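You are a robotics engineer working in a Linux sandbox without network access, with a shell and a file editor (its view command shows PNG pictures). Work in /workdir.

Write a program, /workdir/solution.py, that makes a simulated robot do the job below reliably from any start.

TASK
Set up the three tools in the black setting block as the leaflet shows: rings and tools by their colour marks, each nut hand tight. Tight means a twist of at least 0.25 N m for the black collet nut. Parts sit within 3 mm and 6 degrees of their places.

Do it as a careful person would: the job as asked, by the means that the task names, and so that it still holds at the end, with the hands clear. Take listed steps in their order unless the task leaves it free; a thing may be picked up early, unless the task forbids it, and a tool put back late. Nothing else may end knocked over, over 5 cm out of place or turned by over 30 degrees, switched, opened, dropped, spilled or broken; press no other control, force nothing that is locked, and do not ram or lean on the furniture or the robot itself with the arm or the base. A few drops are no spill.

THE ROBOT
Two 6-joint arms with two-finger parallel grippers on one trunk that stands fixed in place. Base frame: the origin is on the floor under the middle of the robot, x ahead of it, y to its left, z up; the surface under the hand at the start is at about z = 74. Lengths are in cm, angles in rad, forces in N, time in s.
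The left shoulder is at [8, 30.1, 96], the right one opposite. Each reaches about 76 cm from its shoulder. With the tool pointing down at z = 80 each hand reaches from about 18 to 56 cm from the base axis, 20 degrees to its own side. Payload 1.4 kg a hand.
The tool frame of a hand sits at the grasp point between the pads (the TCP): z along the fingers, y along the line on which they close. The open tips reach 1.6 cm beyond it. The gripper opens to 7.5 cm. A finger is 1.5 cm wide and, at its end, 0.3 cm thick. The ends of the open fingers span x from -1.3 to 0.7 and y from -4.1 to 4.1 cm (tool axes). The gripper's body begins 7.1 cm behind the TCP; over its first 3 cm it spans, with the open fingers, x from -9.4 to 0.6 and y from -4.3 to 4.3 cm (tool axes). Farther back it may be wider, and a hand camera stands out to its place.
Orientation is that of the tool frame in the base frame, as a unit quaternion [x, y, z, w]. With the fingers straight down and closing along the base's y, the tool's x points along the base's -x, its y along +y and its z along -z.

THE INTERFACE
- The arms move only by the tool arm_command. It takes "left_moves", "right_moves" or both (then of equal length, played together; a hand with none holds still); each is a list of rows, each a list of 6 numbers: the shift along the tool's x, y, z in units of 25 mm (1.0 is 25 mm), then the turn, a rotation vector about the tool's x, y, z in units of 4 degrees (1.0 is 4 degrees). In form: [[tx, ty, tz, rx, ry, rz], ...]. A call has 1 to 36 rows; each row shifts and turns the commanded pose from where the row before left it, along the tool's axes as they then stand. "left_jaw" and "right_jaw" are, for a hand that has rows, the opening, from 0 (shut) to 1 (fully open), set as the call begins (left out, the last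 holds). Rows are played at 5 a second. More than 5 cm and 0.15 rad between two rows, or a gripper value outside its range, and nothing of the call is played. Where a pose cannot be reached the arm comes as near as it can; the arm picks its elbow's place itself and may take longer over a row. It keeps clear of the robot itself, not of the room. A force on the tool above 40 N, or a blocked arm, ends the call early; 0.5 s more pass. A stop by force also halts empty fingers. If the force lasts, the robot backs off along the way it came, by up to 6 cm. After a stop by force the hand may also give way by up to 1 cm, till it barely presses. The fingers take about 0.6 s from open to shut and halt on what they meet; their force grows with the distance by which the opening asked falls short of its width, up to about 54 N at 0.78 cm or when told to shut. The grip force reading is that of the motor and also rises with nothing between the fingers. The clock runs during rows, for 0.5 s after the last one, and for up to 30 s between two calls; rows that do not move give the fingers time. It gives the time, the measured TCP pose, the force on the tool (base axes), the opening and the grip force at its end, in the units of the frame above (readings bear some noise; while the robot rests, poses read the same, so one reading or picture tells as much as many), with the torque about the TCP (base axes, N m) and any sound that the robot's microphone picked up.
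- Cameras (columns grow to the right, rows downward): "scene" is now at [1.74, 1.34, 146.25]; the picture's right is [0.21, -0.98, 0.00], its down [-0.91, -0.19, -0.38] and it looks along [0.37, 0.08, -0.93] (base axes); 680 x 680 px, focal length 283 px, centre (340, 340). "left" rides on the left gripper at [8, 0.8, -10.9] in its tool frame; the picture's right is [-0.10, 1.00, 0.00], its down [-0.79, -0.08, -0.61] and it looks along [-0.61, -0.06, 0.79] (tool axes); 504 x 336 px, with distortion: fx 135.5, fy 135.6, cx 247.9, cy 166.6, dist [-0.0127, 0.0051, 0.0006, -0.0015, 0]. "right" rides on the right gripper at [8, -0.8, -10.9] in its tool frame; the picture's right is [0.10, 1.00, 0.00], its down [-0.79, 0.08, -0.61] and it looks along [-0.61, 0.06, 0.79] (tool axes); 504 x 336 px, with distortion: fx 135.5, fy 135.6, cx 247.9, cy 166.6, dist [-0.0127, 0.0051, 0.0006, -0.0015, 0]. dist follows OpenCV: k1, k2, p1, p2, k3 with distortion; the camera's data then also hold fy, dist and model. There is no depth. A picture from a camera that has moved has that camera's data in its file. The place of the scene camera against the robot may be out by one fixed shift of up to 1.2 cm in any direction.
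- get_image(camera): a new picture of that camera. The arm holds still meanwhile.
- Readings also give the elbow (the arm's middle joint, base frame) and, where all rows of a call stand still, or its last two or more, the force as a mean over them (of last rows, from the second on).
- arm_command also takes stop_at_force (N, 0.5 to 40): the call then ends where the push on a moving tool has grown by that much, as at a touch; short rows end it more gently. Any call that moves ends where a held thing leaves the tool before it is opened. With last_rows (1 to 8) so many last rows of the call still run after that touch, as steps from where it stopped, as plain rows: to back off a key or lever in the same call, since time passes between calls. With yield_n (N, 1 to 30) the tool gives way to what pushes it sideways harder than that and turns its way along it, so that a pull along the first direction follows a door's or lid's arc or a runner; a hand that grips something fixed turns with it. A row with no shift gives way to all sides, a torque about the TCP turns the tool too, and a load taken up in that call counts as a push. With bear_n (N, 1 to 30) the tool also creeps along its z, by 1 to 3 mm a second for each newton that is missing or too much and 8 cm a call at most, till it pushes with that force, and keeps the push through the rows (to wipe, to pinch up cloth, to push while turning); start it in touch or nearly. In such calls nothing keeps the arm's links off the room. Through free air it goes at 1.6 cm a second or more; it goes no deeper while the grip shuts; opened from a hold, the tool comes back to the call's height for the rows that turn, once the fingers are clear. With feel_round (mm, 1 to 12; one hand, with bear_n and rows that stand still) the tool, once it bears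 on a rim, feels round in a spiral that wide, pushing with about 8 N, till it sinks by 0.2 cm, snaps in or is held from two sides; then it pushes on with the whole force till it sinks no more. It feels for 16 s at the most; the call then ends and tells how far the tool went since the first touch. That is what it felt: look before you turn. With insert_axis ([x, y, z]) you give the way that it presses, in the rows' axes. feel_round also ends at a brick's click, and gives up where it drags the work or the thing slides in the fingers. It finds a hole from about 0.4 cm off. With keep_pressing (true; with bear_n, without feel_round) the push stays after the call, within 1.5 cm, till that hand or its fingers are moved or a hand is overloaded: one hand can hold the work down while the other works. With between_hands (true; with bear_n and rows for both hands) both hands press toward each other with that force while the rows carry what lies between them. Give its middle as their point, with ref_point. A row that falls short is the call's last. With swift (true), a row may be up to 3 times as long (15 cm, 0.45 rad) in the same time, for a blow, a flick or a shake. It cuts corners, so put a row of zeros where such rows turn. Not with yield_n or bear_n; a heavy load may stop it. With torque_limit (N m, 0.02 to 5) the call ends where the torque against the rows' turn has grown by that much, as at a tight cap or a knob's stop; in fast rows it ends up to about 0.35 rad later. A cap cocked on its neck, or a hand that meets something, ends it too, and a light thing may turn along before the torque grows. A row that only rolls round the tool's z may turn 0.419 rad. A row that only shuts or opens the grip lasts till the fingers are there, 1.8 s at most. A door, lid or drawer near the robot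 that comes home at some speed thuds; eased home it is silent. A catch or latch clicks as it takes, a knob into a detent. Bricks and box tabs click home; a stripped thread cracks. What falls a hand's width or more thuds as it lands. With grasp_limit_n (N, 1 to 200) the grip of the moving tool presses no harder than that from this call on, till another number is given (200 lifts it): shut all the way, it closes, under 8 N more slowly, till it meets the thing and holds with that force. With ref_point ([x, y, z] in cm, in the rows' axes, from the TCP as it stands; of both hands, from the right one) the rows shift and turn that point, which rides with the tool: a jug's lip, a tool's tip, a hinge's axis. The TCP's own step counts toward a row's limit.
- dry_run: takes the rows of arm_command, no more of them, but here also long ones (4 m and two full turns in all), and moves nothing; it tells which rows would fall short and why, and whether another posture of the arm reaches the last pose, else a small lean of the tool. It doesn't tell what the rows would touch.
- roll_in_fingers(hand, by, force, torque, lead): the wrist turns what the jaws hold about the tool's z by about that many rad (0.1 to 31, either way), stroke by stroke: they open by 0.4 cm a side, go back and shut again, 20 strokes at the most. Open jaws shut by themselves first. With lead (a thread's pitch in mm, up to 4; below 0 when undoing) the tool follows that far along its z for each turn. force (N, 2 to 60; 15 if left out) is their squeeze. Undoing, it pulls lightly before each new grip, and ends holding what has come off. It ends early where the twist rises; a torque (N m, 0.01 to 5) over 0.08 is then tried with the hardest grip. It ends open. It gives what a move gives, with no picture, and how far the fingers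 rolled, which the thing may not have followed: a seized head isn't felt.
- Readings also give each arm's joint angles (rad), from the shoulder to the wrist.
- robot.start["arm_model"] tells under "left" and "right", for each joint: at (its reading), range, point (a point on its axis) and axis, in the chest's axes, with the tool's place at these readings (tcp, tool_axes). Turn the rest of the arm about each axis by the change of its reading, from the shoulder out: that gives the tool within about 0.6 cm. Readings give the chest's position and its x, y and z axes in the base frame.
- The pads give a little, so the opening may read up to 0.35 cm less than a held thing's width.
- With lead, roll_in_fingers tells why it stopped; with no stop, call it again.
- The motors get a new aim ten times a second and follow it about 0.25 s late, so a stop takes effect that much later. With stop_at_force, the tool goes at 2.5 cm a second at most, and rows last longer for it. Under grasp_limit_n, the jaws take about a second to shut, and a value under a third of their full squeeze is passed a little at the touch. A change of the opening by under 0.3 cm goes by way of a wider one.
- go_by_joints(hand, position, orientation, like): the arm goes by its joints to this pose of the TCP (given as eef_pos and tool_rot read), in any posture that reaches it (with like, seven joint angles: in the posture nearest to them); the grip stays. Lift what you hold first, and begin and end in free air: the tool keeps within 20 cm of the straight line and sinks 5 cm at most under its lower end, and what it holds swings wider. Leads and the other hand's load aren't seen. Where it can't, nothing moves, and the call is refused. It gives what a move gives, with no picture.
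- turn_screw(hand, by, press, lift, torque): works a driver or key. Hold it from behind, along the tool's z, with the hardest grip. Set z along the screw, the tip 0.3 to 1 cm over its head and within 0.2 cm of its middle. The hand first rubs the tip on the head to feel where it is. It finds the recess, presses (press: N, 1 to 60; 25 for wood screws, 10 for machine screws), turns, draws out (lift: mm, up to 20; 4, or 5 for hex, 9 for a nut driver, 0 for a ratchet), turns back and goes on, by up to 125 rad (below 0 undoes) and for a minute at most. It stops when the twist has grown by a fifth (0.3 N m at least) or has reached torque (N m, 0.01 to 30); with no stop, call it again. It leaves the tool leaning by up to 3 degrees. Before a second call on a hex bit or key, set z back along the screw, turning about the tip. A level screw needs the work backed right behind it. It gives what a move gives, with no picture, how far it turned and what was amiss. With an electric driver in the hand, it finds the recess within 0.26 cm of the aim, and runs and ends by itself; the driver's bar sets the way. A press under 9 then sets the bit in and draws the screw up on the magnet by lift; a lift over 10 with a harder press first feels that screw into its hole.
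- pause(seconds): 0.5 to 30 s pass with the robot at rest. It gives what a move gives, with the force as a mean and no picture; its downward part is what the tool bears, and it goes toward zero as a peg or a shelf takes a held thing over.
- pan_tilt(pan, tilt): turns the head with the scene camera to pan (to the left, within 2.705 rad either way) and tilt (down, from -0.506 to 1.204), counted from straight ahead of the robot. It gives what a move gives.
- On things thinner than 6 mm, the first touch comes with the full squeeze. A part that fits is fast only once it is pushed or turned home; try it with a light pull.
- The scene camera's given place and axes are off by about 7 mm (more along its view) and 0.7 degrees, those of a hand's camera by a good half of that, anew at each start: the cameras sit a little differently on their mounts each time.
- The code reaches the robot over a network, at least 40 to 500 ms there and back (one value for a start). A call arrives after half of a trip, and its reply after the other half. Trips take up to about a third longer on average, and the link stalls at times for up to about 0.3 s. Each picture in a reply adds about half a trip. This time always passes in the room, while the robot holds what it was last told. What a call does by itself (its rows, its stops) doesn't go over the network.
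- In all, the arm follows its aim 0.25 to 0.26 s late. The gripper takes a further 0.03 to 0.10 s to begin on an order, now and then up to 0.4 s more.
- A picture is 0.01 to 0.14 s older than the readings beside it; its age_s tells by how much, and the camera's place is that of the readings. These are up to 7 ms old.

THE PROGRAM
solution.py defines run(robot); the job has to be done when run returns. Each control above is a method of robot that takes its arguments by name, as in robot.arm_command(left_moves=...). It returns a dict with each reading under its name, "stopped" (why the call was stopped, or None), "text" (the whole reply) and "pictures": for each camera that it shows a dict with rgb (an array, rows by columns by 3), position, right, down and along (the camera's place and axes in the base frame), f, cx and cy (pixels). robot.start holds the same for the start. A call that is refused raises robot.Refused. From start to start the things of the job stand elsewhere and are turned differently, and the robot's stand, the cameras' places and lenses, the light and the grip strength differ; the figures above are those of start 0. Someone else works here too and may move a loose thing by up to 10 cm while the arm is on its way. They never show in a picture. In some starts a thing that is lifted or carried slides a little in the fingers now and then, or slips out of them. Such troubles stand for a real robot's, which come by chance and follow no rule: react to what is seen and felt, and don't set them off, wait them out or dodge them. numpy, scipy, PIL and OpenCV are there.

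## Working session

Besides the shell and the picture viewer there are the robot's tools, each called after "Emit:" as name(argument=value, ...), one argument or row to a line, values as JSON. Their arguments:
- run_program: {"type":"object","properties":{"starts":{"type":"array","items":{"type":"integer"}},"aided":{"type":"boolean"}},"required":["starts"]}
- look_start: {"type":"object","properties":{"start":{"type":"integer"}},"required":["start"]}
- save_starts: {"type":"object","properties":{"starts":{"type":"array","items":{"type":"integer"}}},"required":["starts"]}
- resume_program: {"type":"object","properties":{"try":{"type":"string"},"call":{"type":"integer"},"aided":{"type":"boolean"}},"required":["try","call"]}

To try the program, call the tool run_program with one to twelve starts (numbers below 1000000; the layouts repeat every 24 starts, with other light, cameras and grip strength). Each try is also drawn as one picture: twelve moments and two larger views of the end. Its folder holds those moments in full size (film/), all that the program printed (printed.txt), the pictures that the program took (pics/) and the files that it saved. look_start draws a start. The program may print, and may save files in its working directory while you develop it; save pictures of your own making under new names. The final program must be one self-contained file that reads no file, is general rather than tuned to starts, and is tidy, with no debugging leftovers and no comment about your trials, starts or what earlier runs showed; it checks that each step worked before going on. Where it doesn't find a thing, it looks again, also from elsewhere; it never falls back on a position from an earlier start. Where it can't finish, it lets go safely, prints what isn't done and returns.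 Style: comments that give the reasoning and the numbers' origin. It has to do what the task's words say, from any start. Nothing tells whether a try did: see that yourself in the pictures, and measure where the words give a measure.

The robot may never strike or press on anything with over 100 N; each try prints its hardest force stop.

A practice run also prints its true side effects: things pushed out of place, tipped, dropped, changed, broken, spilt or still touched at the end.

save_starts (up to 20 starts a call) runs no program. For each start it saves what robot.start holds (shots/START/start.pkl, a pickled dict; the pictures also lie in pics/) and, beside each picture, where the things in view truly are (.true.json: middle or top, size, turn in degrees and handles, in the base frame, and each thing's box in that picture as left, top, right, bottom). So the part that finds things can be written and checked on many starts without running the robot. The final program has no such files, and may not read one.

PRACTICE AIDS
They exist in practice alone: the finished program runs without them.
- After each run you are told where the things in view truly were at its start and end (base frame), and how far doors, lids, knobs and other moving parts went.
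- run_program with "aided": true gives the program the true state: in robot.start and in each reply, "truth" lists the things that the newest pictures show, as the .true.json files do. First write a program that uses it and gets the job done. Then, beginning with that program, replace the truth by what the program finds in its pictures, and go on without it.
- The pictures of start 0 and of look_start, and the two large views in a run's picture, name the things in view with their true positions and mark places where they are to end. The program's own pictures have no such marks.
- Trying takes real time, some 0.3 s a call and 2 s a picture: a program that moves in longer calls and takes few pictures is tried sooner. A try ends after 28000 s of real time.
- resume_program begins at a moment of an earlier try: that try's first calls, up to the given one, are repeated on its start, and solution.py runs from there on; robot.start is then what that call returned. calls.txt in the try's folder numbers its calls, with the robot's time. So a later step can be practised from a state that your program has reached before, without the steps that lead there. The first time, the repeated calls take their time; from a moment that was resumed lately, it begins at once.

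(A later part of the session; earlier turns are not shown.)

```bash
cd /workdir && cat src/f_plan.py
```

```text
# ---------------------------------------------------------------------------------------------
# Choosing grasps and ways

LEANS = np.radians(np.r_[0, 10, 18, 25, 30:66:3])
HEADINGS = np.radians(np.arange(-180, 180, 10))
CARRY_GAP = 2.2                               # cm; the tool strays by about 1 cm on the way


def strain(arm, T, rise, space, opening):
    """A cost for each tool pose, also to be reached from `rise` above. It grows near the joints' ends, with a
    bent wrist and near other things. It is infinite where the pose can't be had or one finger is below the other."""
    level, costs = abs(T[..., 2, 1]) < 0.08, np.full(T.shape[:-2], np.inf)
    T = T[level]
    q = arm.joints(T)
    room = np.minimum(leeway(q), leeway(arm.joints(raised(T, rise))) + 0.03)
    gap = np.full(room.shape, -9.0)
    gap[room > 0.06] = space.gap(T[room > 0.06], hand_balls(arm.hand, opening))
    cost = (6 * np.maximum(0.35 - room, 0) + 4 * np.maximum(1.4 - gap, 0) ** 2
            + 0.5 * (q[..., 4] - np.pi / 2) ** 2 + 0.1 * q[..., 5] ** 2)
    costs[level] = np.where(gap > -0.4, cost, np.inf)                  # the balls are oversize by that much
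    return costs


def spins(shape):
    """The turns about its axis that leave a part the same, in steps of HEADINGS."""
    return (0, len(HEADINGS) // 2) if shape is CHUCK else range(len(HEADINGS))


def rise_over(shape, goal):
    """How high over its goal a part is brought before it is lowered."""
    return max(shape.gates[0] - shape.seat + 1.8, shape.hover) if goal[2, 3] > TABLE + 0.7 else shape.hover


def skewed(shape, T, skew):
    """A lying part's pose once pads that close askew have turned it about its waist."""
    waist = pose(p=shape.lying[2] * EZ)
    return nudged(T @ waist, np.r_[skew * EZ, 0, 0, 0]) @ inv(waist)


class Move:
    """One carry of a part: with which arm and grasp, to which pose, and to which colour's place (None: the bench)."""

    def __init__(self, cost, part, arm, grasp, goal, place):
        self.cost, self.part, self.arm, self.grasp, self.goal, self.place = cost, part, arm, grasp, goal, place
        self.skew, self.opening, self.widths = 0.0, part.shape.opening, (part.shape.width,) * 2

    def grip(self):
        """The tool's pose at the part."""
        return skewed(self.part.shape, self.part.T, self.skew) @ self.grasp


def cheapest(moves):
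    return min(moves, key=lambda move: move.cost)


class Planner:
    """Rates the ways of taking one part from pose to pose, in the room that the other things leave.
    Its tables have an entry for each arm and grasp; the last axis runs round the part in steps of HEADINGS."""

    STOPOVER = 5.0                            # the cost of setting the part down and taking it anew

    def __init__(self, bench, arms, part):
        self.bench, self.arms, self.part, self.shape = bench, arms, part, part.shape
        self.grasps, self.spaces = self.all_grasps(), {}
        self.from_here = self.taking(part.T, part.place)
        for costs, arm in zip(self.from_here, arms):                    # what has failed is tried another way
            for G in arm.failed:
                costs += 2.0 * (np.abs(part.T @ self.grasps - G)[..., :3, :] < (0.45, 0.45, 0.45, 2.5)).all(axis=(-1, -2))

    def all_grasps(self):
        return self.shape.grasp(HEADINGS, LEANS[:, None])

    def space(self, place):
        if place not in self.spaces:
            self.spaces[place] = self.bench.space([self.part] + (self.bench.stack(place) if place else []))
        return self.spaces[place]

    def table(self, T, space, rise, opening=None):
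        """The strain of each arm and grasp, with the part at T."""
        return np.array([strain(arm, T @ self.grasps, rise, space, opening or self.shape.opening) for arm in self.arms])

    def taking(self, T, place):
        """At a lean of some 20 degrees the camera has both the part and the block in view. The more the
        hand leans, the more a heavy part bends the wrist."""
        return self.table(T, self.space(place), self.shape.hover) + (1 + self.shape.weight / 4) * (LEANS[:, None] - 0.35) ** 2

    def putting(self, T, place):
        """The strain at the best of the spins that the goal allows."""
        table = self.table(T, self.space(place), rise_over(self.shape, T))
        return np.min([np.roll(table, k, axis=-1) for k in spins(self.shape)], axis=0)

    def move(self, costs, goal, place):
        arm, lean, heading = np.unravel_index(np.argmin(costs), costs.shape)
        return Move(costs.min(), self.part, self.arms[arm], self.grasps[lean, heading], goal, place)

    def on_bench(self, poses, radius):
        """These poses (given over the origin), at up to eight free patches of that radius before the block."""
        ahead = GRID[..., 0] - self.bench.origin[0]
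        free = self.space(None).away[..., 0] * (ahead > radius - 22) * (ahead < 0)
        for k in range(8):
            at = np.unravel_index(np.argmax(np.minimum(free, radius + 4) - 0.06 * abs(GRID[..., 1])), free.shape)
            if k == 0 or free[at] > radius + 2:
                yield from ((shifted(T, GRID[at]), None) for T in poses)
            free = free * (np.linalg.norm(GRID - GRID[at], axis=-1) > 6)

    def stood_up(self, turns):
        return self.on_bench(pose(about(2, np.radians(turns)), TABLE * EZ), self.shape.radius)

    def laid_down(self):
        return self.on_bench(rests(self.shape, toppled=True), max(self.shape.radius, self.shape.height / 2))

    def ends(self, colour):
        """The poses and places that this planner's grasps can take the part to."""
        return [(self.bench.seat(self.shape, colour), colour)]

    def stopovers(self):
        """Where the part can wait for another grasp: on the bench, or, a tool, in an empty chuck."""
        if self.shape.step == "tool":
            yield from ((self.bench.seat(self.shape, colour), colour) for colour in COLOURS
                        if any(part.shape is NUT for part in self.bench.stack(colour)[-1:]))
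        if not self.shape.slim:
            yield from self.stood_up([0, 60, -60] if self.shape is CHUCK else [0])

    def detour(self, colour):
        """The best move to a stopover on the way to this colour's place."""
        last = np.min([self.putting(*end) for end in self.ends(colour)], axis=0)
        moves = [self.move(last + np.inf, None, None)]
        for T, place in self.stopovers():
            costs = self.from_here + self.putting(T, place) + self.STOPOVER
            if place != colour and costs.min() < cheapest(moves).cost:
                moves.append(self.move(costs + (self.taking(T, place) + last).min(), T, place))
        return cheapest(moves)

    def toward(self, colour):
        """The next move toward this colour's place."""
        direct = cheapest(self.move(self.from_here + self.putting(*end), *end) for end in self.ends(colour))
        return direct if direct.cost < self.STOPOVER + 1 else cheapest([direct, self.detour(colour)])

    def walled_in(self):
        """Whether the chucks, once set up, will be in the way of taking this part."""
        now, later = (self.table(self.part.T, self.bench.space([self.part], built), self.shape.hover) for built in (False, True))
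        return later.min() > now.min() + 3


class Righter(Planner):
    """For a part that lies on its side. It is taken across its waist and stood up by turning the hand; where
    the wrist can't turn that way, it is first laid down another way round. The pads may close askew and
    turn it as they do."""

    SLANTS = np.radians(np.tile(np.arange(40, 141, 10), 2))             # of the fingers against the part's axis
    SKEWS = np.radians([0, 15, -15, 30, -30, 45, -45])

    def __init__(self, bench, arms, part):
        super().__init__(bench, arms, part)
        self.here = self.askew(part.T)

    def all_grasps(self):
        either_way = about(2, np.repeat((0, np.pi), len(self.SLANTS) // 2))     # the camera toward its foot or its head
        return pose(about(2, HEADINGS)) @ self.shape.side_grasp(attitude(0.0, self.SLANTS) @ either_way)[:, None]

    def span(self, skew):
        """The opening at which the fingers, 1.8 cm wide there, just pass the part."""
        return 2 * self.shape.radius / np.cos(skew) + 1.8 * np.tan(abs(skew))

    def askew(self, T):
        return np.array([self.table(skewed(self.shape, T, skew), self.space(None), self.shape.hover, min(self.span(skew) + 1.6, OPEN))
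                         + 3 * skew ** 2 for skew in self.SKEWS if self.span(skew) < OPEN - 1.1])

    def taking(self, T, place):
        return self.askew(T).min(axis=0)

    def putting(self, T, place):
        steep = np.where(self.SLANTS < 1.6, 4 * np.maximum(self.SLANTS - 1.05, 0) ** 2, np.inf)
        return super().putting(T, place) + (0 if lies(T) else steep[:, None])

    def move(self, costs, goal, place):
        move, shape = super().move(costs, goal, place), self.shape
        move.skew = self.SKEWS[np.argmin(self.here.reshape(len(self.here), -1)[:, np.argmin(costs)])]
        move.opening, move.widths = min(self.span(move.skew) + 1.6, OPEN), (2 * min(shape.radius, shape.flats), 2 * shape.radius)
        return move

    def ends(self, colour):
        """A chuck is stood on the bench first: the fingers would meet the lugs, and its flats have yet to be seen."""
        return list(self.stood_up(np.arange(-90, 90, 30))) if self.shape is CHUCK else super().ends(colour)

    def stopovers(self):
        return self.laid_down()


class Tipper(Planner):
    """For a part that stands on its head: it is taken like a standing one, and laid on its side."""

    def all_grasps(self):
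        return pose(about(1, np.pi), self.shape.height * EZ) @ super().all_grasps()

    def ends(self, colour):
        return list(self.laid_down())

    def stopovers(self):
        return ()


def planner_for(bench, arms, part):
    return (Righter if lies(part.T) else Planner if part.T[2, 2] > 0 else Tipper)(bench, arms, part)


def next_move(bench, arms, step):
    """The move to make next in this step of the leaflet, or None when the step is done."""
    todo = [colour for colour in COLOURS if not bench.has(step, colour)]
    if not todo:
        return None
    empty = [colour for colour in COLOURS if not bench.stack(colour)]
    if empty:                                 # what stands behind the block is fetched while it still can be
        for part in sorted(bench.parts, key=lambda part: part.shape is CHUCK):
            planner = planner_for(bench, arms, part) if not part.place and part.T[0, 3] > bench.origin[0] else None
            if planner and planner.walled_in():
                move = cheapest(map(planner.toward, empty)) if part.shape is CHUCK else planner.detour(part.shape.colour or "yellow")
                if np.isfinite(move.cost):
                    return move
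    planners = [planner_for(bench, arms, part) for part in bench.parts if part.shape.step == step and not part.done]
    moves = {(i, j): planner.toward(colour) for i, planner in enumerate(planners)
             for j, colour in enumerate(todo)
             if planner.shape.colour in (None, colour) and all(part.done or part is planner.part for part in bench.stack(colour))}
    costs = np.full((len(planners), len(todo)), 999.0)
    for pair, move in moves.items():
        costs[pair] = min(move.cost, 99)
    shared_out = [moves[pair] for pair in zip(*linear_sum_assignment(costs)) if costs[pair] < 99]
    if not shared_out:
        raise Trouble("no %s in sight and reach for the %s place" % (step, todo[0]))
    # A tool that has to wait in another's chuck goes first, and on from there at once.
    return min(shared_out, key=lambda move: move.cost - 50 * any(
        place not in (None, move.part.shape.colour or place) for place in (move.place, move.part.place)))


def paced(arm, vias):
    """Rows of readings through the vias: at most 3.2 cm and 0.1 rad a row, with corners and ends rounded off."""
    rows = [vias[0]] * 5
    for a, b in zip(vias, vias[1:]):
        T = arm.roughly(np.linspace(a, b, 9))
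        way = np.linalg.norm(np.diff(T[:, :3, 3], axis=0), axis=1).max()
        turn = np.linalg.norm(rotvec(T[1:, :3, :3] @ T[:-1, :3, :3].swapaxes(1, 2)), axis=1).max()
        rows += list(np.linspace(a, b, int(np.ceil(max(8 * way / 3.2, 8 * turn / 0.1, np.abs(b - a).max() / 0.13))) + 1)[1:])
    rows = np.array(rows + [vias[-1]] * 4)
    return sum(weight * rows[k:len(rows) - 4 + k] for k, weight in enumerate((0.1, 0.25, 0.3, 0.25, 0.1)))[1:]


def drawn_in(arm, T, inward=0.0, room=0.1):
    """The posture for a pose that is drawn toward the shoulder by `inward`, or further till it leaves the
    joints that much room. None where that can't be had."""
    toward = (SHOULDER[arm.hand] - T[:3, 3]) * (1, 1, 0)
    options = arm.joints(shifted(T, np.outer(inward + np.arange(0, 14, 1.0), toward / np.linalg.norm(toward))))
    good = leeway(options) > room
    return options[np.argmax(good)] if good.any() else None


def lifted(arm, q, height, inward):
    """The posture with the tool brought up to this height and drawn in; q itself where that can't be had."""
    T = arm.roughly(q)
    higher = drawn_in(arm, raised(T, max(height - T[2, 3], 0)), inward, min(0.1, leeway(q) - 0.01))
    return q if higher is None else higher


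def find_way(arm, goal, space, balls):
    """The lowest way from the arm's posture to the goal posture that keeps clear. Near its ends, where things
    may be closer anyway, the clearance only has to grow."""
    start, best = arm.wanted, (-np.inf, None)
    lowest = min(arm.roughly(start)[2, 3], arm.roughly(goal)[2, 3])
    for inward in (0, 7, 15):
        for height in np.arange(lowest, max(112, lowest + 1), 2.5):
            rows = paced(arm, [start, lifted(arm, start, height, inward), lifted(arm, goal, height, inward), goal])
            ends = np.vstack([start, rows])
            T = arm.roughly(np.linspace(ends[:-1], ends[1:], 3, axis=1).reshape(-1, 6))
            gap, P = space.gap(T, balls), T[:, :3, 3]
            wanted = np.minimum(CARRY_GAP, np.minimum(*(gap[k] - 0.4 + 0.25 * np.linalg.norm(P - P[k], axis=1) for k in (0, -1))))
            if (gap >= wanted).all():
                return rows
            best = max(best, ((gap - wanted).min(), rows), key=lambda way: way[0])
    if best[0] < -1.0:
        raise Trouble("no clear way for the %s arm" % arm.hand)
    return best[1]


def best_stroke(arms, foot, space, leans):
    """The arm, the lean, and the first and last heading with which a nut can be turned furthest at a time."""
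    strokes = []
    for arm in arms:
        grips = shifted(NUT.grasp(HEADINGS, leans[:, None]), foot)
        for lean, costs in zip(leans, strain(arm, grips, 0.5, space, NUT.opening)):
            for k in range(len(HEADINGS)):
                n = int(np.cumprod(costs[k:k + 19] < 2.6).sum())
                if n > 3:
                    strokes.append((n - 2 * costs[k:k + n].mean(), arm, lean, HEADINGS[k + n - 1], HEADINGS[k]))
    if not strokes:
        raise Trouble("no arm can turn the nut")
    return max(strokes, key=lambda stroke: stroke[0])[1:]
```

```bash
cd /workdir && cat src/g_rig.py
```

```text
# ---------------------------------------------------------------------------------------------
# Moving and looking

def hand_pose(hand, x, y, z, heading, lean):
    """A tool pose, given for the left hand in cm and degrees and mirrored for the right."""
    return pose(attitude(np.radians(heading) * SIDE[hand], np.radians(lean)), (x, y * SIDE[hand], z))


FACING_WALL, PARKED = (46, 48, 114, 25, 72), (38, 62, 112, 45, 60)
# Six views of its half of the bench for each hand, high enough to clear the tallest tool. The right hand takes
# each row of three in reverse, so that the hands stay 58 cm apart.
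VIEWS = (((34, 52, 100, 30, 8), (32, 30, 100, 0, 8), (34, 10, 100, -30, 8)),
         ((52, 8, 100, -15, 27), (56, 30, 100, 0, 27), (52, 50, 100, 10, 27)))
PRELOAD = np.array([0.007, 0.012, 0.012, 0.012, 0.01, 0.01])           # rad; about the joints' play


class Rig:
    def __init__(self, robot):
        self.robot, self.reply = robot, robot.start
        self.arms = [Arm(hand, robot.start) for hand in HANDS]
        self.bench = None

    def take(self, reply):
        self.reply = reply
        for arm in self.arms:
            arm.read(reply)

    def play(self, routes, jaw=None, free=True, **options):
        """Play routes of joint readings, keyed by arm. In free air the joints' friction is learnt anew.
        A stop is trouble, unless a torque limit asks for it and the nut holds or slips in the fingers."""
        routes = {arm: list(route) for arm, route in routes.items()}
        while any(routes.values()):
            paths = {arm: arm.commands(route) for arm, route in routes.items()}
            for arm, path in paths.items():
                poses = np.array(path + path[-1:] * (max(map(len, paths.values())) - len(path)))
                steps, arm.aim = inv(poses[:-1]) @ poses[1:], poses[-1]
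                options[arm.hand + "_moves"] = np.c_[steps[:, :3, 3] / 2.5, np.degrees(rotvec(steps[:, :3, :3])) / 4].tolist()
                if jaw is not None:
                    options[arm.hand + "_jaw"] = float(np.clip(jaw / OPEN, 0, 1))
            try:
                self.take(self.robot.arm_command(**options))
                stopped = next((key for key in self.reply if "out of reach" in key), self.reply["stopped"])
            except self.robot.Refused as refusal:
                stopped = "refused: %s" % refusal
            if stopped and "torque_limit" in options and ("torque" in stopped or "left the tool" in stopped):
                for arm in self.arms:                                   # both are now told to stay as they stand
                    arm.aim, arm.wanted, arm.exerted = reading(self.reply, arm.hand), arm.q, np.zeros(3)
                return
            if stopped:
                self.regain()
                raise Trouble(stopped)
        for arm in routes if free else ():
            if np.linalg.norm(difference(arm.true(arm.wanted), arm.true())[3:]) > 3.0:      # it trails by 1.5 cm at most
                self.regain()
                raise Trouble("the %s hand has met something" % arm.hand)
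            arm.feel_friction()

    def by_joints(self, arm, T):
        """Command a pose in one move. Tells whether the robot took the order."""
        try:
            self.take(self.robot.go_by_joints(
                hand=arm.hand, position=T[:3, 3].tolist(), like=np.insert(arm.q, 2, 0).tolist(),
                orientation=Rotation.from_matrix(T[:3, :3]).as_quat().tolist()))
        except self.robot.Refused:
            return False
        arm.aim = T
        return True

    def regain(self):
        """Rows count from the pose last commanded, and after a stop that is known only roughly. Sending each
        arm to where it stands, or failing that a little out and up, makes it known again."""
        for arm in self.arms:
            arm.force = arm.exerted = arm.force * (arm.opening > 0.3)
            arm.aim, arm.wanted = reading(self.reply, arm.hand), arm.q
            any(self.by_joints(arm, T) for T in shifted(arm.target(0.0), np.outer((0, 3), EX + EZ)))
            arm.wanted = arm.q

    def wait(self, arm, rows, **options):
        self.play({arm: [arm.wanted] * rows}, free=False, **options)

    def go(self, arm, *goals, step=1.5, **options):
        """Straight on through the goals (true poses), slowing down at the last."""
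        poses = [arm.true(arm.wanted)]
        for T in goals:
            poses += between(poses[-1], T, step, 0.085)
        d = difference(poses[-2], poses[-1])
        self.play({arm: arm.route(poses[1:-1] + [nudged(poses[-1], d * share) for share in (0.35, 0.08, 0.0)])}, **options)

    def lift(self, arm, T):
        """A short way up to T. An arm that ends a call of rows 0.21 rad behind its command counts as blocked,
        and far out it trails that much when it has lifted a chuck. There it goes by its joints."""
        q = arm.route([T])[0]
        if np.abs(arm.stretch(q, arm.force)).sum() < 0.14 or T[2, 3] < arm.true()[2, 3]:
            return self.go(arm, T, step=1.0, free=False)
        arm.way, arm.wanted, arm.exerted = np.sign(q - arm.wanted), q, arm.force
        stopped = self.reply["stopped"] if self.by_joints(arm, arm.target(arm.way)) else "the lift was refused"
        if stopped:
            self.regain()
            raise Trouble(stopped)

    def creep(self, arm, T, tolerance=np.inf):
        """Come to T with each joint arriving from the side from which it will go on downward. That way
        the friction acts alike each time, and the tool comes to rest within about 0.6 mm."""
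        way = np.where(arm.joints(raised(T, -2)) < arm.joints(T), -1.0, 1.0)
        for _ in range(4):
            q = arm.route([T])[0]
            self.play({arm: [q - share * way * PRELOAD for share in (1, 1, 0.9, 0.55, 0.25, 0.07, 0)]})
            if np.linalg.norm(difference(T, arm.true())[3:] * (1, 1, 0.5)) < tolerance:
                break

    def swing(self, *poses):
        """Both arms at once, high over the bench."""
        goals = {arm: drawn_in(arm, hand_pose(arm.hand, *T)) for arm, T in zip(self.arms, poses)}
        self.play({arm: paced(arm, [arm.wanted, q]) for arm, q in goals.items() if q is not None}, OPEN)

    def travel(self, arm, T, jaw=None):
        """To a pose by a clear way, with the other arm parked."""
        other = self.arms[arm is self.arms[0]]
        if np.linalg.norm(T[:3, 3] - hand_pose(arm.hand, *PARKED)[:3, 3]) > 1:
            self.park(other)
        balls = hand_balls(arm.hand, max(arm.opening, jaw or 0))
        if arm.part:
            skin = apply(arm.hold, arm.part.shape.skin[::len(arm.part.shape.skin) // 100 + 1])
            balls = np.vstack([balls, np.c_[skin, np.full(len(skin), 0.1)]])
        self.play({arm: find_way(arm, arm.route([T])[0], self.bench.space([arm.part]), balls)}, jaw)

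    def park(self, arm):
        T = hand_pose(arm.hand, *PARKED)
        if np.linalg.norm(arm.true()[:3, 3] - T[:3, 3]) > 5:
            self.travel(arm, T)

    def picture(self, camera):
        return Shot(self.robot.get_image(camera=camera)["pictures"][camera])

    def locate(self, shot, prior):
        """Fit a picture to the bench, leaving out what the parts hide. See `fit_camera`."""
        clear = shot.clear
        shot.hide(apply(part.T, part.shape.skin[::5]) for part in self.bench.parts)
        fit = fit_camera(shot, self.bench.outline(shot.C[:3, 3]), shot.C, prior)
        shot.clear = clear
        return fit

    def look(self, arm):
        """A picture by this hand's camera. The arm learns from it where it truly is."""
        shot = self.picture(arm.hand)
        shot.C, prior = arm.camera()
        shot.hide(apply(arm.true(), P) for P in hand_pieces(arm.opening))
        shot.balance()
        if arm.part:
            arm.part.T = arm.true() @ arm.hold
        x, covariance, share = self.locate(shot, prior)
        if share > 0.35:
            # The arm's own belief went into the fit; take it out again, or it would count twice.
            wide = np.linalg.inv(np.linalg.inv(covariance) - 0.96 * np.linalg.inv(prior))
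            arm.learn(nudged(shot.C, wide @ np.linalg.solve(covariance, x)), wide)
            shot.C = arm.camera()[0]
        return shot

    def begin(self):
        """Find the block, and measure how each hand's camera sits by the dark fingers against the plain wall."""
        self.swing(FACING_WALL, FACING_WALL)
        for arm in self.arms:
            shot = self.picture(arm.hand)
            shot.image /= np.median(shot.image)
            prior = np.diag([0.005] * 3 + [0.45] * 3) ** 2
            arm.mount = nudged(arm.mount, fit_camera(shot, hand_outline(arm.hand, arm.opening), arm.mount, prior)[0])
        self.robot.pan_tilt(pan=0.0, tilt=1.0)

    def survey(self, variant=0):
        """Look the whole bench over, from raised hands. Each variant moves the hands' views by a few cm."""
        scene = self.picture("scene")
        scene.balance()
        self.bench = self.bench or Bench(find_block(scene))
        scene.C = nudged(scene.C, self.locate(scene, np.diag([0.015] * 3 + [1.5] * 3) ** 2)[0])
        shots, shift = [scene], ((0, 0, 0, 0, 0), (5, -6, -2, -10, 8), (-2, 5, -2, 10, 0))[variant % 3]
        for row in VIEWS:
            for left, right in zip(row, row[::-1]):
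                self.swing(np.add(left, shift), np.add(right, shift))
                shots += [self.look(arm) for arm in self.arms]
        self.bench.take_in(shots)
```

```bash
cd /workdir && cat src/h_job.py
```

```text
# ---------------------------------------------------------------------------------------------
# The job

THREAD = np.radians(1460)                     # a nut runs down 0.6 cm in this turn, after dropping 0.2 cm onto its thread
# The torque reading holds up to 0.15 N m of the joints' friction, so this leaves 0.4 for the 0.25 asked.
TIGHT = 0.55
ATTEMPTS = 14                                 # each slip or surprise costs one
# Parts find their way in from 0.3 cm off. One that catches is tried again by that much ahead or aside, and
# further along the view, which is the least sure way.
PECKS = ((0, 0), (0.3, 0), (-0.3, 0), (0, 0.3), (0, -0.3), (0.6, 0), (-0.6, 0))


class Job(Rig):
    def see_again(self, arm, part):
        """Fit a part anew from over it; where that is unsure, as behind the block, also from 7 cm higher."""
        fits, over = [settled(part.shape, part.T, [self.look(arm)], 0.35)], arm.wanted
        if fits[0][1] < 1:
            self.play({arm: paced(arm, [over, lifted(arm, over, arm.true()[2, 3] + 7, 0)])})
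            fits.append(settled(part.shape, part.T, [self.look(arm)], 0.35))
            self.play({arm: paced(arm, [arm.wanted, over])})
        T, score = max(fits, key=lambda fit: fit[1])
        if score < (1.0 if part.shape is CHUCK else 0.7):               # a chuck's evidence is faint anyway
            raise Trouble("the %s isn't where it was seen" % part.shape.name)
        return T

    def fetch(self, move):
        """Take the part. Returns False where it stands a little otherwise than planned for."""
        arm, part, shape = move.arm, move.part, move.part.shape
        arm.failed.append(move.grip())        # till it has worked
        self.travel(arm, raised(move.grip(), shape.hover), move.opening)
        self.creep(arm, raised(move.grip(), shape.hover))
        if part.place and shape is not CHUCK:
            self.look(arm)
        else:
            before, part.T = part.T, self.see_again(arm, part)
            d = difference(part.T, before)
            if np.linalg.norm(d[3:]) > 1.0 or np.linalg.norm(d[:3]) > 0.25:
                arm.failed.pop()
                return False
        G = move.grip()
        self.go(arm, raised(G, shape.hover - 0.7), G)
        short = np.linalg.norm(difference(G, arm.true())[3:])
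        if short > 1.3:                       # friction leaves it 0.6 cm short at most
            raise Trouble("the fingers have come down on something by the %s" % shape.name)
        if short > 0.25:
            self.creep(arm, G, 0.2)
        self.wait(arm, 8, jaw=0, grasp_limit_n=shape.squeeze)
        arm.widths = move.widths
        if not arm.holds(0.45):
            self.bench.parts.remove(part)
            raise Trouble("the fingers missed the %s" % shape.name)
        arm.failed.pop()
        if shape is COLLET and part.T[2, 2] > 0.7 and not part.place and arm.opening < 2.2:
            part.T = moved(shape, part.T, np.r_[np.pi * EY, 0, 0, 0])   # its head reads 2.3 to 2.4 cm: this is its foot
            self.let_go(arm, shape)
            return False
        part.T = skewed(shape, part.T, move.skew)
        arm.part, arm.hold, arm.taken = part, centred(inv(arm.true()) @ part.T), (part.T, part.place, arm.true())
        arm.force, part.place, part.home = shape.weight * EZ, None, False
        self.lift(arm, raised(G, rise_over(shape, part.T)))
        return True

    def check_hold(self, arm):
        if not arm.holds(0.6):
            raise Trouble("the %s has slipped from the fingers" % arm.part.shape.name)

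    def bring(self, arm, goal, place):
        """Carry the part to over its goal, and see there how it lies in the fingers. Returns the goal, turned
        about its axis to where the arm has the least strain."""
        shape, rise = arm.part.shape, rise_over(arm.part.shape, goal)
        goals = spun(goal, HEADINGS[list(spins(shape))])
        space = self.bench.space([arm.part] + (self.bench.stack(place) if place else []))
        for _ in range(3):
            self.check_hold(arm)
            costs = strain(arm, goals @ inv(arm.hold), rise, space, shape.opening)
            if np.isinf(costs.min()):
                raise Trouble("the %s can't be put down as it is held" % shape.name)
            goal, before = goals[np.argmin(costs)], arm.hold
            self.travel(arm, raised(goal @ inv(arm.hold), rise))
            self.creep(arm, raised(goal @ inv(arm.hold), rise))
            self.check_hold(arm)
            shot = self.look(arm)
            arm.hold = in_hand(shape, arm.true(), arm.hold, shot)[0]
            if np.linalg.norm(difference(arm.hold, before)[:3]) < 0.1:
                break
        return goal

    def sink(self, arm, aim, height):
        """Lower the part to this height over the aim, and tell how high it has stayed. The soft arm trails by
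        up to 0.4 cm, and presses only 8 N for each cm."""
        self.go(arm, raised(aim @ inv(arm.hold), height), step=0.6, free=False)
        self.check_hold(arm)
        return (arm.true() @ arm.hold)[2, 3] - aim[2, 3]

    def enter(self, arm, aim, gate):
        """Get the part past a height at which it may catch. Where it does, it is lifted and tried a little
        aside. Returns the aim that has worked, or None."""
        across = arm.true()[:3, 1] * (1, 1, 0)
        for ahead, aside in PECKS:
            entry = shifted(aim, ahead * np.cross(across, EZ) + aside * across)
            self.lift(arm, raised(entry @ inv(arm.hold), gate + 0.7))
            self.creep(arm, raised(entry @ inv(arm.hold), gate + 0.5), 0.12)
            if self.sink(arm, entry, gate - 1.0) < gate - 0.55:
                return entry
        return None

    def lower(self, arm, goal, place):
        """Lower the part gate by gate, and tell whether it can be let go. Past the first gate it can't
        stray any more, and often finds its way home better without the fingers."""
        shape, aim = arm.part.shape, goal
        into_stand = [2.5] if shape.slim and not lies(goal) else []
        for k, gate in enumerate([gate - shape.seat for gate in shape.gates] if place else into_stand):
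            aim = self.enter(arm, aim, gate)
            if aim is None and k == 0:
                self.lift(arm, raised(goal @ inv(arm.hold), rise_over(shape, goal)))
            if aim is None:
                return k > 0
        # The fingertips would reach the chuck's nose before a collet is home; it drops the last 0.5 cm.
        end = 0.5 if place and shape is COLLET else -0.1
        twists = (0, 0.1, -0.1, 0.2, -0.2, 0.3, -0.3) if place and shape is CHUCK else (0,)      # till its flats pass the lugs
        for twist, urge in [(0, 0)] + [(twist, 0.4) for twist in twists]:
            if self.sink(arm, spun(aim, twist), end - urge) < end + 0.45:
                break
        return True

    def let_go(self, arm, shape):
        """Hand the weight over, let the arm's springs relax so that it doesn't jump, open, and rise."""
        arm.force = np.zeros(3)
        self.go(arm, arm.true(), free=False)
        self.wait(arm, 3, jaw=arm.widths[1] + 2)
        arm.part = None
        self.go(arm, raised(arm.true(), shape.hover))

    def inspect(self, part, shot):
        """See that a part is in its place, and how high. One that isn't there has to be found anew."""
        seat = self.bench.seat(part.shape, part.place)
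        height, score = standing(part.shape, seat, [shot])
        if score < 0.6 * part.shape.sure:     # the part underneath hides some of its outline
            self.bench.parts.remove(part)
            raise Trouble("the %s isn't in the %s place" % (part.shape.name, part.place))
        part.sit(part.place, seat, height)

    def put(self, arm, goal, place):
        part = arm.part
        if not any(self.lower(arm, self.bring(arm, goal, place), place) for _ in range(2)):
            raise Trouble("the %s doesn't go home" % part.shape.name)
        part.T, part.place = goal, place
        self.let_go(arm, part.shape)
        if place:
            self.inspect(part, self.look(arm))

    def tighten(self, nut):
        """Run the nut down stroke by stroke, the hand circling it, then twist it tight."""
        stack = self.bench.stack(nut.place)
        # Round a tool, the gripper's body clears the tip from a lean of 40 degrees on.
        leans = LEANS[(LEANS > 0.7) | (stack[-1] is nut)]
        arm, lean, first, last = best_stroke(self.arms, nut.T[:3, 3], self.bench.space(stack), leans[leans < 1.0])

        def grip(heading):
            sunk = 0.2 + 0.6 * min(nut.turned / THREAD, 1.0)
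            return shifted(NUT.grasp(heading, lean), self.bench.seat(NUT, nut.place)[:3, 3] - sunk * EZ)

        def circle(start, end, pause, **options):
            headings = np.linspace(start, end, int(abs(end - start) / 0.125) + 2)[1:]
            self.play({arm: [arm.wanted] * pause + arm.route([grip(h) for h in headings] + [grip(end)])}, **options)

        def heading_now():
            return np.arctan2(-arm.true()[0, 1], arm.true()[1, 1])

        def torque():
            return self.reply[arm.hand + "_ft_torque"][2]

        back, start = pose(p=-5 * EZ), (first + last) / 2 + 0.25
        self.travel(arm, grip(start) @ back, NUT.opening)
        self.look(arm)
        self.go(arm, grip(start))
        snug, nut.tight = nut.turned > THREAD, False
        while not nut.tight and nut.turned < 2 * THREAD:
            # To run it down, 0.6 cm short of the nut's width gives some 40 N, which slips before harm is done.
            self.wait(arm, 4, jaw=0 if snug else NUT.width - 0.6, grasp_limit_n=200)
            if abs(arm.opening - NUT.width) > 0.45:
                raise Trouble("the fingers missed the nut")
            if snug:
                for heading in start - 0.05 * np.arange(1, 15):         # the torque grows by 0.13 N m a step
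                    self.play({arm: arm.route([grip(heading)] * 2)}, free=False)
                    nut.tight = torque() > TIGHT
                    if nut.tight:
                        break
            else:
                arm.force = (-1.0 if nut.turned else -3.0) * EZ         # a light push makes the thread catch
                circle(start, last, 0, free=False, torque_limit=0.25)
            snug, arm.force = not snug and (self.reply["stopped"] or torque() > 0.22), np.zeros(3)
            nut.turned += start - heading_now()
            if snug or nut.tight:
                self.go(arm, nudged(arm.true(), np.r_[0.07 * EZ, 0, 0, 0]), free=False)     # unwind before opening
            start = (first + last) / 2 + 0.25 if snug or nut.tight else first
            circle(heading_now(), start, 3, jaw=NUT.opening)
        self.go(arm, grip(start) @ back)
        self.regain()
        nut.tight = nut.tight and nut.turned > 0.85 * THREAD            # any sooner, it has only jammed
        if not nut.tight:
            raise Trouble("the %s nut doesn't get tight" % nut.place)
        nut.T = raised(self.bench.seat(NUT, nut.place), -0.8)
        if stack[-1] is not nut:
            self.inspect(stack[-1], self.look(arm))

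    def put_back(self, arm):
        """Return the part to where it was taken from. If need be, the hand just goes back to where it took it."""
        part, (T, place, G) = arm.part, arm.taken
        try:
            self.put(arm, T, place)
        except Trouble:
            if arm.part and arm.opening > 0.3:
                self.travel(arm, raised(G, rise_over(part.shape, T)))
                self.go(arm, G, step=0.6, free=False)
                self.let_go(arm, part.shape)

    def withdraw(self):
        """Empty the hands, and park them."""
        for arm in self.arms:
            if arm.part and arm.opening > 0.3:
                self.put_back(arm)
            if arm.part or arm.opening < OPEN - 0.5:
                lost, arm.part, arm.force = arm.part, None, np.zeros(3)
                self.bench.parts = [part for part in self.bench.parts if part is not lost]
                self.wait(arm, 3, jaw=arm.opening + 2)
            if arm.true()[2, 3] < TABLE + 15:   # a part that has slipped may stand or lie anywhere near
                self.play({arm: paced(arm, [arm.wanted, lifted(arm, arm.wanted, TABLE + 16, 0)])})
            self.park(arm)

    def do(self, step):
        """One step of the leaflet, for all three places."""
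        for _ in range(12):
            for nut in self.bench.parts:
                if nut.shape is NUT and nut.done and not nut.tight:
                    self.tighten(nut)
            move = next_move(self.bench, self.arms, step)
            if move is None:
                return
            if self.fetch(move):
                self.put(move.arm, move.goal, move.place)
        raise Trouble("the %ss don't get to their places" % step)

    def work(self, attempt):
        """Look at how things stand, and do whatever of the leaflet is left."""
        if self.bench:
            self.withdraw()
        else:
            self.begin()
        self.survey(attempt)
        for step in STEPS:
            self.do(step)
        for nut in self.bench.parts:          # a collet chuck is tightened with the tool in: make sure of each
            if nut.shape is NUT:
                self.tighten(nut)

    def undone(self):
        """What is left to do, in words."""
        if not self.bench:
            return ["everything"]
        return (["the %s of the %s place" % (step, colour) for colour in COLOURS for step in STEPS
                 if not self.bench.has(step, colour)]
                + ["tightening the %s nut" % nut.place for nut in self.bench.parts
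                   if nut.shape is NUT and nut.done and not nut.tight])


def run(robot):
    job = Job(robot)
    for attempt in range(ATTEMPTS):
        try:
            job.work(attempt)
            if not job.undone():
                break
        except Trouble as trouble:
            print("Looking again:", trouble)
    for _ in range(3):
        try:
            job.withdraw()
            break
        except Trouble as trouble:
            print("Withdrawing again:", trouble)
    print("Not done: " + ", ".join(job.undone()) if job.undone() else "All three tools are set up.")
```

```bash
cd /workdir && cat src/dev_log.py src/dev_x.py | head -220; cat lib.py | head -120
```

```text
import pickle as _pk, time as _tm
class Rec:
    """development only: records every call"""
    def __init__(s, robot):
        s._r = robot; s.start = robot.start; s.Refused = robot.Refused; s.n = 0; s.truth = None
        s._f = open('log.pkl', 'wb'); s._put('start', {}, robot.start)
    def _put(s, name, k, r):
        s.truth = r.get('truth') or s.truth
        r = dict(r); r.pop('text', None) if name in ('get_image',) else None
        r['pictures'] = {c: {a: b for a, b in p.items() if a != 'rgb'} for c, p in r.get('pictures', {}).items()}
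        _pk.dump((s.n, name, k, r), s._f); s._f.flush()
    def note(s, **k):
        _pk.dump((s.n, 'note', k, {}), s._f); s._f.flush()
    def __getattr__(s, name):
        def f(**k):
            s.n += 1
            r = getattr(s._r, name)(**k); s._put(name, k, r); return r
        return f

# ---- development only
import traceback as _tb, time as _time, resource as _res
np.set_printoptions(precision=2,suppress=True,linewidth=200)
_out=open('out.txt','w'); _print=print
def print(*a): _out.write(' '.join(map(str,a))+'\n'); _out.flush()
def _snap(o): return np.array([49.5+5*round((o[0]-49.5)/5),3.9+5*round((o[1]-3.9)/5),74.])
_NAMES={'collet chuck':'bare collet chuck','collet nut':'black collet nut',**{c+' ring':c+' marker ring' for c in COLOURS}}
_J=None
def _truth(shape,T):
    off=_snap(_J.bench.origin)-_J.bench.origin; c=apply(T,shape.height/2*EZ)+off
    L=[t for t in (_J.robot.truth or []) if t['name']==_NAMES.get(shape.name,shape.name)]
    if not L: return 'no truth'
    t=min(L,key=lambda t:np.linalg.norm(t['centre']-c))
    return 'true-est %s tilt %s/%.0f'%(t['centre']-c,t['tilt'],np.degrees(np.arccos(np.clip(T[2,2],-1,1))))+(' dyaw %.0f'%((t['yaw']-np.degrees(np.arctan2(T[1,0],T[0,0]))+90)%180-90) if shape is CHUCK else '')
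def _say(*a): print('%4d %6.1f'%(_J.robot.n,_J.reply['time']),*a)
def _wrap(owner,name,before=None,after=None):
    f=getattr(owner,name) if owner else globals()[name]
    def g(*a,**k):
        if before: before(*a,**k)
        r=f(*a,**k)
        if after: after(r,*a,**k)
        return r
    setattr(owner,name,g) if owner else globals().__setitem__(name,g)
_in=[]
def _ck(job):
    _pk.dump(dict(arms=job.arms,bench=job.bench,shapes=SHAPES),_Slim(open('ck_%d.pkl'%job.robot.n,'wb')))
def _state(job): return dict(arms=[dict(vars(a),part=job.bench.parts.index(a.part) if a.part else None) for a in job.arms],origin=job.bench.origin,fixed=job.bench.fixed.astype('f2'),clutter=job.bench.clutter.astype('f2'),first=job.bench.first_clutter.astype('f2'),parts=[dict(vars(p),shape=p.shape.name) for p in job.bench.parts])
def _ck(job):
    import gzip
    with gzip.open('ck_%d.pkl'%job.robot.n,'wb') as f: _pk.dump(_state(job),f)
def restore(robot,run,n):
    import gzip
    d=_pk.load(gzip.open('/workdir/runs/%s/ck_%d.pkl'%(run,n))); job=Job.__new__(Job); job.robot=robot; job.reply=robot.start
    job.bench=Bench(d['origin']); job.bench.fixed,job.bench.clutter=d['fixed'].astype('f4'),d['clutter'].astype('f4'); job.bench.first_clutter=d.get('first',d['clutter']).astype('f4')
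    for v in d['parts']:
        p=Part(None,None); vars(p).update(v); p.shape=next(s for s in SHAPES if s.name==v['shape']); job.bench.parts.append(p)
    job.arms=[]
    for v in d['arms']:
        a=Arm.__new__(Arm); a.failed=[]; vars(a).update(v); a.part=None if v['part'] is None else job.bench.parts[v['part']]; job.arms.append(a)
    globals()['_J']=job; return job
def _init(r,job,robot): globals()['_J']=job
_wrap(Job,'__init__',after=_init)
def _f0(job,m):
    _ck(job); _in[:]=['fetch']; G=m.grip()
    _say('FETCH',m.part.shape.name,m.part.T[:3,3],m.arm.hand,'lean %.0f head %.0f cost %.1f ->'%(np.degrees(np.arccos(-G[2,2])),np.degrees(np.arctan2(-G[0,1],G[1,1])),m.cost),m.place or m.goal[:2,3],'' if m.part.T[2,2]>.7 else 'NOTE toppled skew %.0f slant %.0f goal up %.1f'%(np.degrees(m.skew),np.degrees(np.arccos(-m.grasp[2,2])),m.goal[2,2]))
def _f1(r,job,m):
    _in[:]=[]; _say('  lifted' if r else '  replan','op %.2f'%m.arm.opening,_truth(m.part.shape,m.arm.true()@m.arm.hold) if r else '')
_wrap(Job,'fetch',_f0,_f1)
_wrap(None,'settled',after=lambda r,shape,T,shots,doubt:_in==['fetch'] and _say('  seen score %.2f moved'%r[1],r[0][:3,3]-T[:3,3],_truth(shape,r[0])))
_wrap(None,'in_hand',after=lambda r,shape,T,hold,shot:_say('  inhand score %.2f d'%r[1],difference(T@r[0],T@hold)[3:],'swing %.1f'%np.degrees(difference(r[0],hold)[1]),_truth(shape,T@r[0])))
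_wrap(Job,'lower',lambda job,arm,goal,place:(_ck(job),_in.__setitem__(slice(None),['lower',goal])),lambda r,*a:(_in.clear(),r or _say('  NOTE lower failed')))
def _g1(r,job,arm,*goals,**k):
    if _in[:1]==['lower'] and k.get('step')==.6:
        T=arm.true()@arm.hold; _say('    down cmd %.2f foot'%((goals[-1]@arm.hold)[2,3]-_in[1][2,3]),T[:3,3]-_in[1][:3,3],'F',np.array(job.reply[arm.hand+'_wrist_force']),_truth(arm.part.shape,T))
    if _in==['fetch'] and len(goals)==2: _say('    at grasp',difference(arm.true(),goals[-1])[3:])
_wrap(Job,'go',after=_g1)
_n=[0]
_wrap(Job,'creep',lambda job,*a:_n.__setitem__(0,job.robot.n),lambda r,job,arm,T,tol=9:tol<9 and _say('    crept %d'%(job.robot.n-_n[0]),difference(arm.true(),T)[3:]))
def _p1(r,job,arm,shape):
    p=_in.pop(); _say('  PUT',_truth(p.shape,p.T)) if p else _say('  NOTE inverted, opening %.2f'%job._op)
_wrap(Job,'let_go',lambda job,arm,shape:(_in.__setitem__(slice(None),[arm.part]),setattr(job,'_op',arm.opening)),_p1)
_wrap(None,'standing',after=lambda r,shape,seat,shots:(len(shots)==1 or r[1]>.15) and _say('  standing' if len(shots)==1 else '  NOTE standing',shape.name,'dz %.2f score %.2f'%r))
def _pl(r,job,routes,jaw=None,free=True,**k):
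    job.robot.note(arms={a.hand:dict(way=a.way,q=a.q,T=a.true(),hold=a.hold,held=a.part and a.part.shape.name,theta=a.theta,bias=a.bias,play=a.play,wanted=a.wanted,aim=a.aim) for a in routes},origin=job.bench and job.bench.origin,free=free)
    t=job.reply['text']; x=[l for l in t.split('\n') if l and not l.startswith(('stops so','time','left_','right_','chest','head','left joints','right joints'))]
    if x: _say('  ##',' | '.join(x))
    if _in==['tighten'] and not free:
        a=list(routes)[0]; _say('    turn Mz %.2f op %.2f head %.0f F'%(job.reply[a.hand+'_ft_torque'][2],a.opening,np.degrees(np.arctan2(-a.true()[0,1],a.true()[1,1]))),np.array(job.reply[a.hand+'_wrist_force']),_truth(NUT,raised(a.true(),-1.9)))
_wrap(Job,'play',after=_pl)
_wrap(Job,'tighten',lambda job,nut:(_ck(job),_in.__setitem__(slice(None),['tighten']),_say('TIGHTEN',nut.place)),lambda r,job,nut:(_in.clear(),_say('  TIGHT after %.0f'%np.degrees(nut.turned),_truth(NUT,nut.T))))
_wrap(None,'best_stroke',after=lambda r,*a:_say('  stroke',r[0].hand,np.degrees(r[1:])))
_wrap(Job,'withdraw',lambda job:(_in.clear(),_ck(job) if job.bench and job.bench.fixed is not None else 0,_say('WITHDRAW',job.reply['text'].split('\n')[-1][:100],[(t['name'],t['centre'],t['tilt']) for t in (job.robot.truth or []) if t.get('tilt',0)>8])))
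def _s1(r,job,*a):
    B=job.bench; _say('SURVEY origin',B.origin,'lacking',[s.name for s in SHAPES if B.lacking(s)],'lying',[(p.shape.name,p.T[:3,3]) for p in B.parts if p.T[2,2]<.9],'cpu %.0f mem %d'%(_time.process_time(),_res.getrusage(0).ru_maxrss/1000))
_wrap(Job,'survey',after=_s1)
def _l1(shot,job,arm): job.robot.note(parts=[(p.shape.name,p.T,p.place) for p in job.bench.parts],C=shot.C,T=arm.true(),hand=arm.hand,opening=arm.opening,origin=job.bench.origin,hold=arm.hold if arm.part else None,held=arm.part.shape.name if arm.part else None)
_wrap(Job,'look',after=_l1)
_wrap(Job,'locate',after=lambda r,job,shot,prior:(r[2]<.5 or np.linalg.norm(r[0][3:])>.5 and len(job.bench.parts)) and _say('    locate share %.2f'%r[2],r[0][3:],np.degrees(r[0][:3])))
_run=run
def run(robot):
    try: _run(Rec(robot))
    except Exception: print(_tb.format_exc()); _print('CRASH'); return
    _J and _say('END cpu %.0f mem %d'%(_time.process_time(),_res.getrusage(0).ru_maxrss/1000)); _print('ended')
from util import *
for _f in sorted(glob.glob('/workdir/src/[b-h]_*.py')): exec(compile(open(_f).read(),_f,'exec'))
def pic(s):
    d=dict(s); d['rgb']=s['bgr'][...,::-1]; return d
def mkshot(s): return Shot(pic(s))
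def view(sh,Z=3): return cv2.resize(gam(np.clip(sh.image[...,::-1]*110,0,255)),None,fx=Z,fy=Z,interpolation=cv2.INTER_CUBIC)
def show(sh,o,C=None,Z=3,col=(255,0,255),im=None):
    if im is None: im=view(sh,Z)
    uv,n,ok=o.drawn(sh,C); t=n[:,::-1]*[-1,1]*.6
    for u,t in zip(uv[ok],t[ok]): draw(im,np.array([u-t,u+t]),Z,col)
    return im
def truth_of(st):
    T={}
    for c in('scene','left','right'):
        d=json.load(open(f'/workdir/shots/{st%24}/pics/000_{c}.true.json'))
        for t in (d if isinstance(d,list) else d['things']): T[(t['name'],tuple(t['centre']))]=t
    return list(T.values())
def snap(o): return np.array([49.5+5*round((o[0]-49.5)/5),3.9+5*round((o[1]-3.9)/5),74.])
def cal(st):
    L=pickle.load(open(f'/workdir/tmp/cal{st}.pkl','rb'))
    for sh in L[1:]: sh.image=sh.image.astype('f4'); sh.materials=None
    return L[0],L[1:]
def sideview(sh,c,R=5,z0=-2.5,z1=13,K=28):
    d=np.r_[np.array(c[:2])-sh.C[:2,3],0]; d/=np.linalg.norm(d); t=np.cross(d,EZ)
    u,z=np.meshgrid(np.arange(-R,R,1/K),np.arange(z1,z0,-1/K)); P=np.r_[c[:2],74]+u[...,None]*t+z[...,None]*EZ
    uv=sh.project(P).astype('f4'); im=gam(np.clip(cv2.remap(sh.image,uv,None,cv2.INTER_CUBIC)[...,::-1]*110,0,255))
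    return np.ascontiguousarray(im),t
def recal(run,upto=10**9):
    """calibrated shots of a logged run (re-fitted offline)"""
    S=shots(run); start=dict(load(run)[0][3]); start['pictures']={s['cam']:pic(s) for s in S[:3]}
    sc=mkshot(S[3]); sc.balance(); origin=snap(find_block(sc)); arms={h:Arm(h,start) for h in HANDS}; out=[]
    for s in S[4:6]:
        a=arms[s['cam']]; a.read(s['last']); sh=mkshot(s); sh.image/=np.median(sh.image)
        a.mount=nudged(a.mount,fit_camera(sh,hand_outline(a.hand,a.opening),a.mount,np.diag([.005]*3+[.45]*3)**2)[0])
    for s in S[6:]:
        if s['cam']=='scene' or s['n']>upto: continue
        a=arms[s['cam']]; q0=a.q; a.read(s['last']); a.way=np.clip(a.way+(a.q-q0)/.002,-1,1)
        sh=mkshot(s); sh.C,prior=a.camera(); hide(sh,[apply(a.true(),P) for P in hand_pieces(a.opening)]); sh.balance()
        x,cov,share=fit_camera(sh,bench_outline(origin,sh.C[:3,3]),sh.C,prior)
        wide=np.linalg.inv(np.linalg.inv(cov)-.96*np.linalg.inv(prior)); a.learn(nudged(sh.C,wide@np.linalg.solve(cov,x)),wide); sh.C=a.camera()[0]
        sh.truth=s['truth']; sh.n=s['n']; sh.T=a.true(); sh.softened={}; out.append(sh)
    return origin,out
NAMES={'bare collet chuck':'collet chuck','black collet nut':'collet nut',**{c+' marker ring':c+' ring' for c in COLOURS}}
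def shape_of(t):
    n=NAMES.get(t['name'],t['name']); return next((s for s in SHAPES if s.name==n),None)
def pose_of(t): return pose(rz(np.radians(t['yaw'])),[t['centre'][0],t['centre'][1],t['foot_top_z'][0]])
def crop(sh,c,R,size=300):
    uv=sh.project(c); k=max(np.linalg.norm(sh.project(c+R*sh.C[:3,i])-uv) for i in (0,1)); Z=size/2/k
    M=np.array([[-Z,0,size/2+Z*uv[0]],[0,-Z,size/2+Z*uv[1]]]) if sh.dist is not None else np.array([[Z,0,size/2-Z*uv[0]],[0,Z,size/2-Z*uv[1]]])
    return gam(np.clip(cv2.warpAffine(sh.image[...,::-1].copy(),M,(size,size),flags=cv2.INTER_CUBIC)*110,0,255)),M
def overlay(sh,o,c,R,size=300,txt=''):
    im,M=crop(sh,c,R,size); uv,n,ok=o.drawn(sh); uv=uv@M[:,:2].T+M[:,2]; n=n@M[:,:2].T/abs(M[0,0])
    for u,nn,m in zip(uv[ok],n[ok],o.inner[ok]): cv2.circle(im,tuple((u*16).astype(int)),20,[(255,255,0),(255,0,255),(0,255,0),(0,128,255),(255,255,255),(255,0,0),(0,0,255)][m],-1,cv2.LINE_AA,4)
    cv2.putText(im,txt,(2,12),0,.45,(0,255,255)); return im
def looks(run):
    """the program's own looks: calibrated shots with T, hold, held, truth (in the program's frame)"""
    notes={n:k for n,name,k,r in load(run) if name=='note' and 'C' in k}; out=[]
    for s in shots(run):
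        if s['n'] in notes and s['cam']!='scene':
            k=notes[s['n']]; sh=mkshot(s); sh.C=k['C']; sh.T=k['T']; sh.hide(apply(k['T'],P) for P in hand_pieces(k['opening'])); sh.balance()
            sh.k=k; sh.n=s['n']; sh.off=snap(k['origin'])-k['origin']; sh.truth=s['truth']; sh.run=run; sh.q=s['q']; out.append(sh)
    return out
def true_pose(sh,shape,T):
    c=apply(T,shape.height/2*EZ); t=min((t for t in sh.truth if shape_of(t) is shape),key=lambda t:np.linalg.norm(t['centre']-sh.off-c))
    return pose(rz(np.radians(t['yaw'])),t['centre']-sh.off-shape.height/2*EZ),t
def dots(sh,os,c,R,size=300,txt=''):
    im,M=crop(sh,c,R,size)
    for o,col in zip(os,[(255,0,255),(255,255,0),(0,255,0)]):
        uv,n,ok=o.drawn(sh); uv=uv@M[:,:2].T+M[:,2]
        for u in uv[ok]: cv2.circle(im,tuple((u*16).astype(int)),16,col,-1,cv2.LINE_AA,4)
    cv2.putText(im,txt,(2,12),0,.45,(0,255,255)); return im
SH={s.name:s for s in SHAPES}
def looks(run,a,b):
    """the hand pictures of calls a..b as the program had them: (shot, note)"""
    L=load(run); notes={n:k for n,name,k,r in L if name=='note' and 'C' in k}; out=[]
    for s in shots(run):
        if a<=s['n']<=b and s['n'] in notes:
            k=notes[s['n']]; sh=mkshot(s); sh.C=k['C']; sh.hide(apply(k['T'],P) for P in hand_pieces(k['opening'])); sh.balance(); sh.n=s['n']; sh.truth=s['truth']; out.append((sh,k))
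    return out
def bench_at(run,n):
    import gzip
    d=pickle.load(gzip.open('/workdir/runs/%s/ck_%d.pkl'%(run,n))); B=Bench(d['origin']); B.fixed,B.clutter,B.first_clutter=(d[k].astype('f4') for k in('fixed','clutter','first'))
    for v in d['parts']:
        p=Part(None,None); vars(p).update(v); p.shape=next(s for s in SHAPES if s.name==v['shape']); B.parts.append(p)
    arms=[]
    for v in d['arms']:
        a=Arm.__new__(Arm); vars(a).update(v); a.part=None if v['part'] is None else B.parts[v['part']]; arms.append(a)
    return B,arms
def survey_of(run,n):
    """bench, shots of the survey that ends at call n"""
    H=[s for s,k in looks(run,n-17,n)][-12:]; B=bench_at(run,n)[0]
    sc=mkshot([s for s in shots(run) if s['cam']=='scene' and s['n']<n][-1]); sc.balance(); sc.C=nudged(sc.C,fit_camera(sc,B.outline(sc.C[:3,3]),sc.C,np.diag([.015]*3+[1.5]*3)**2)[0])
    return B,[sc]+H
```

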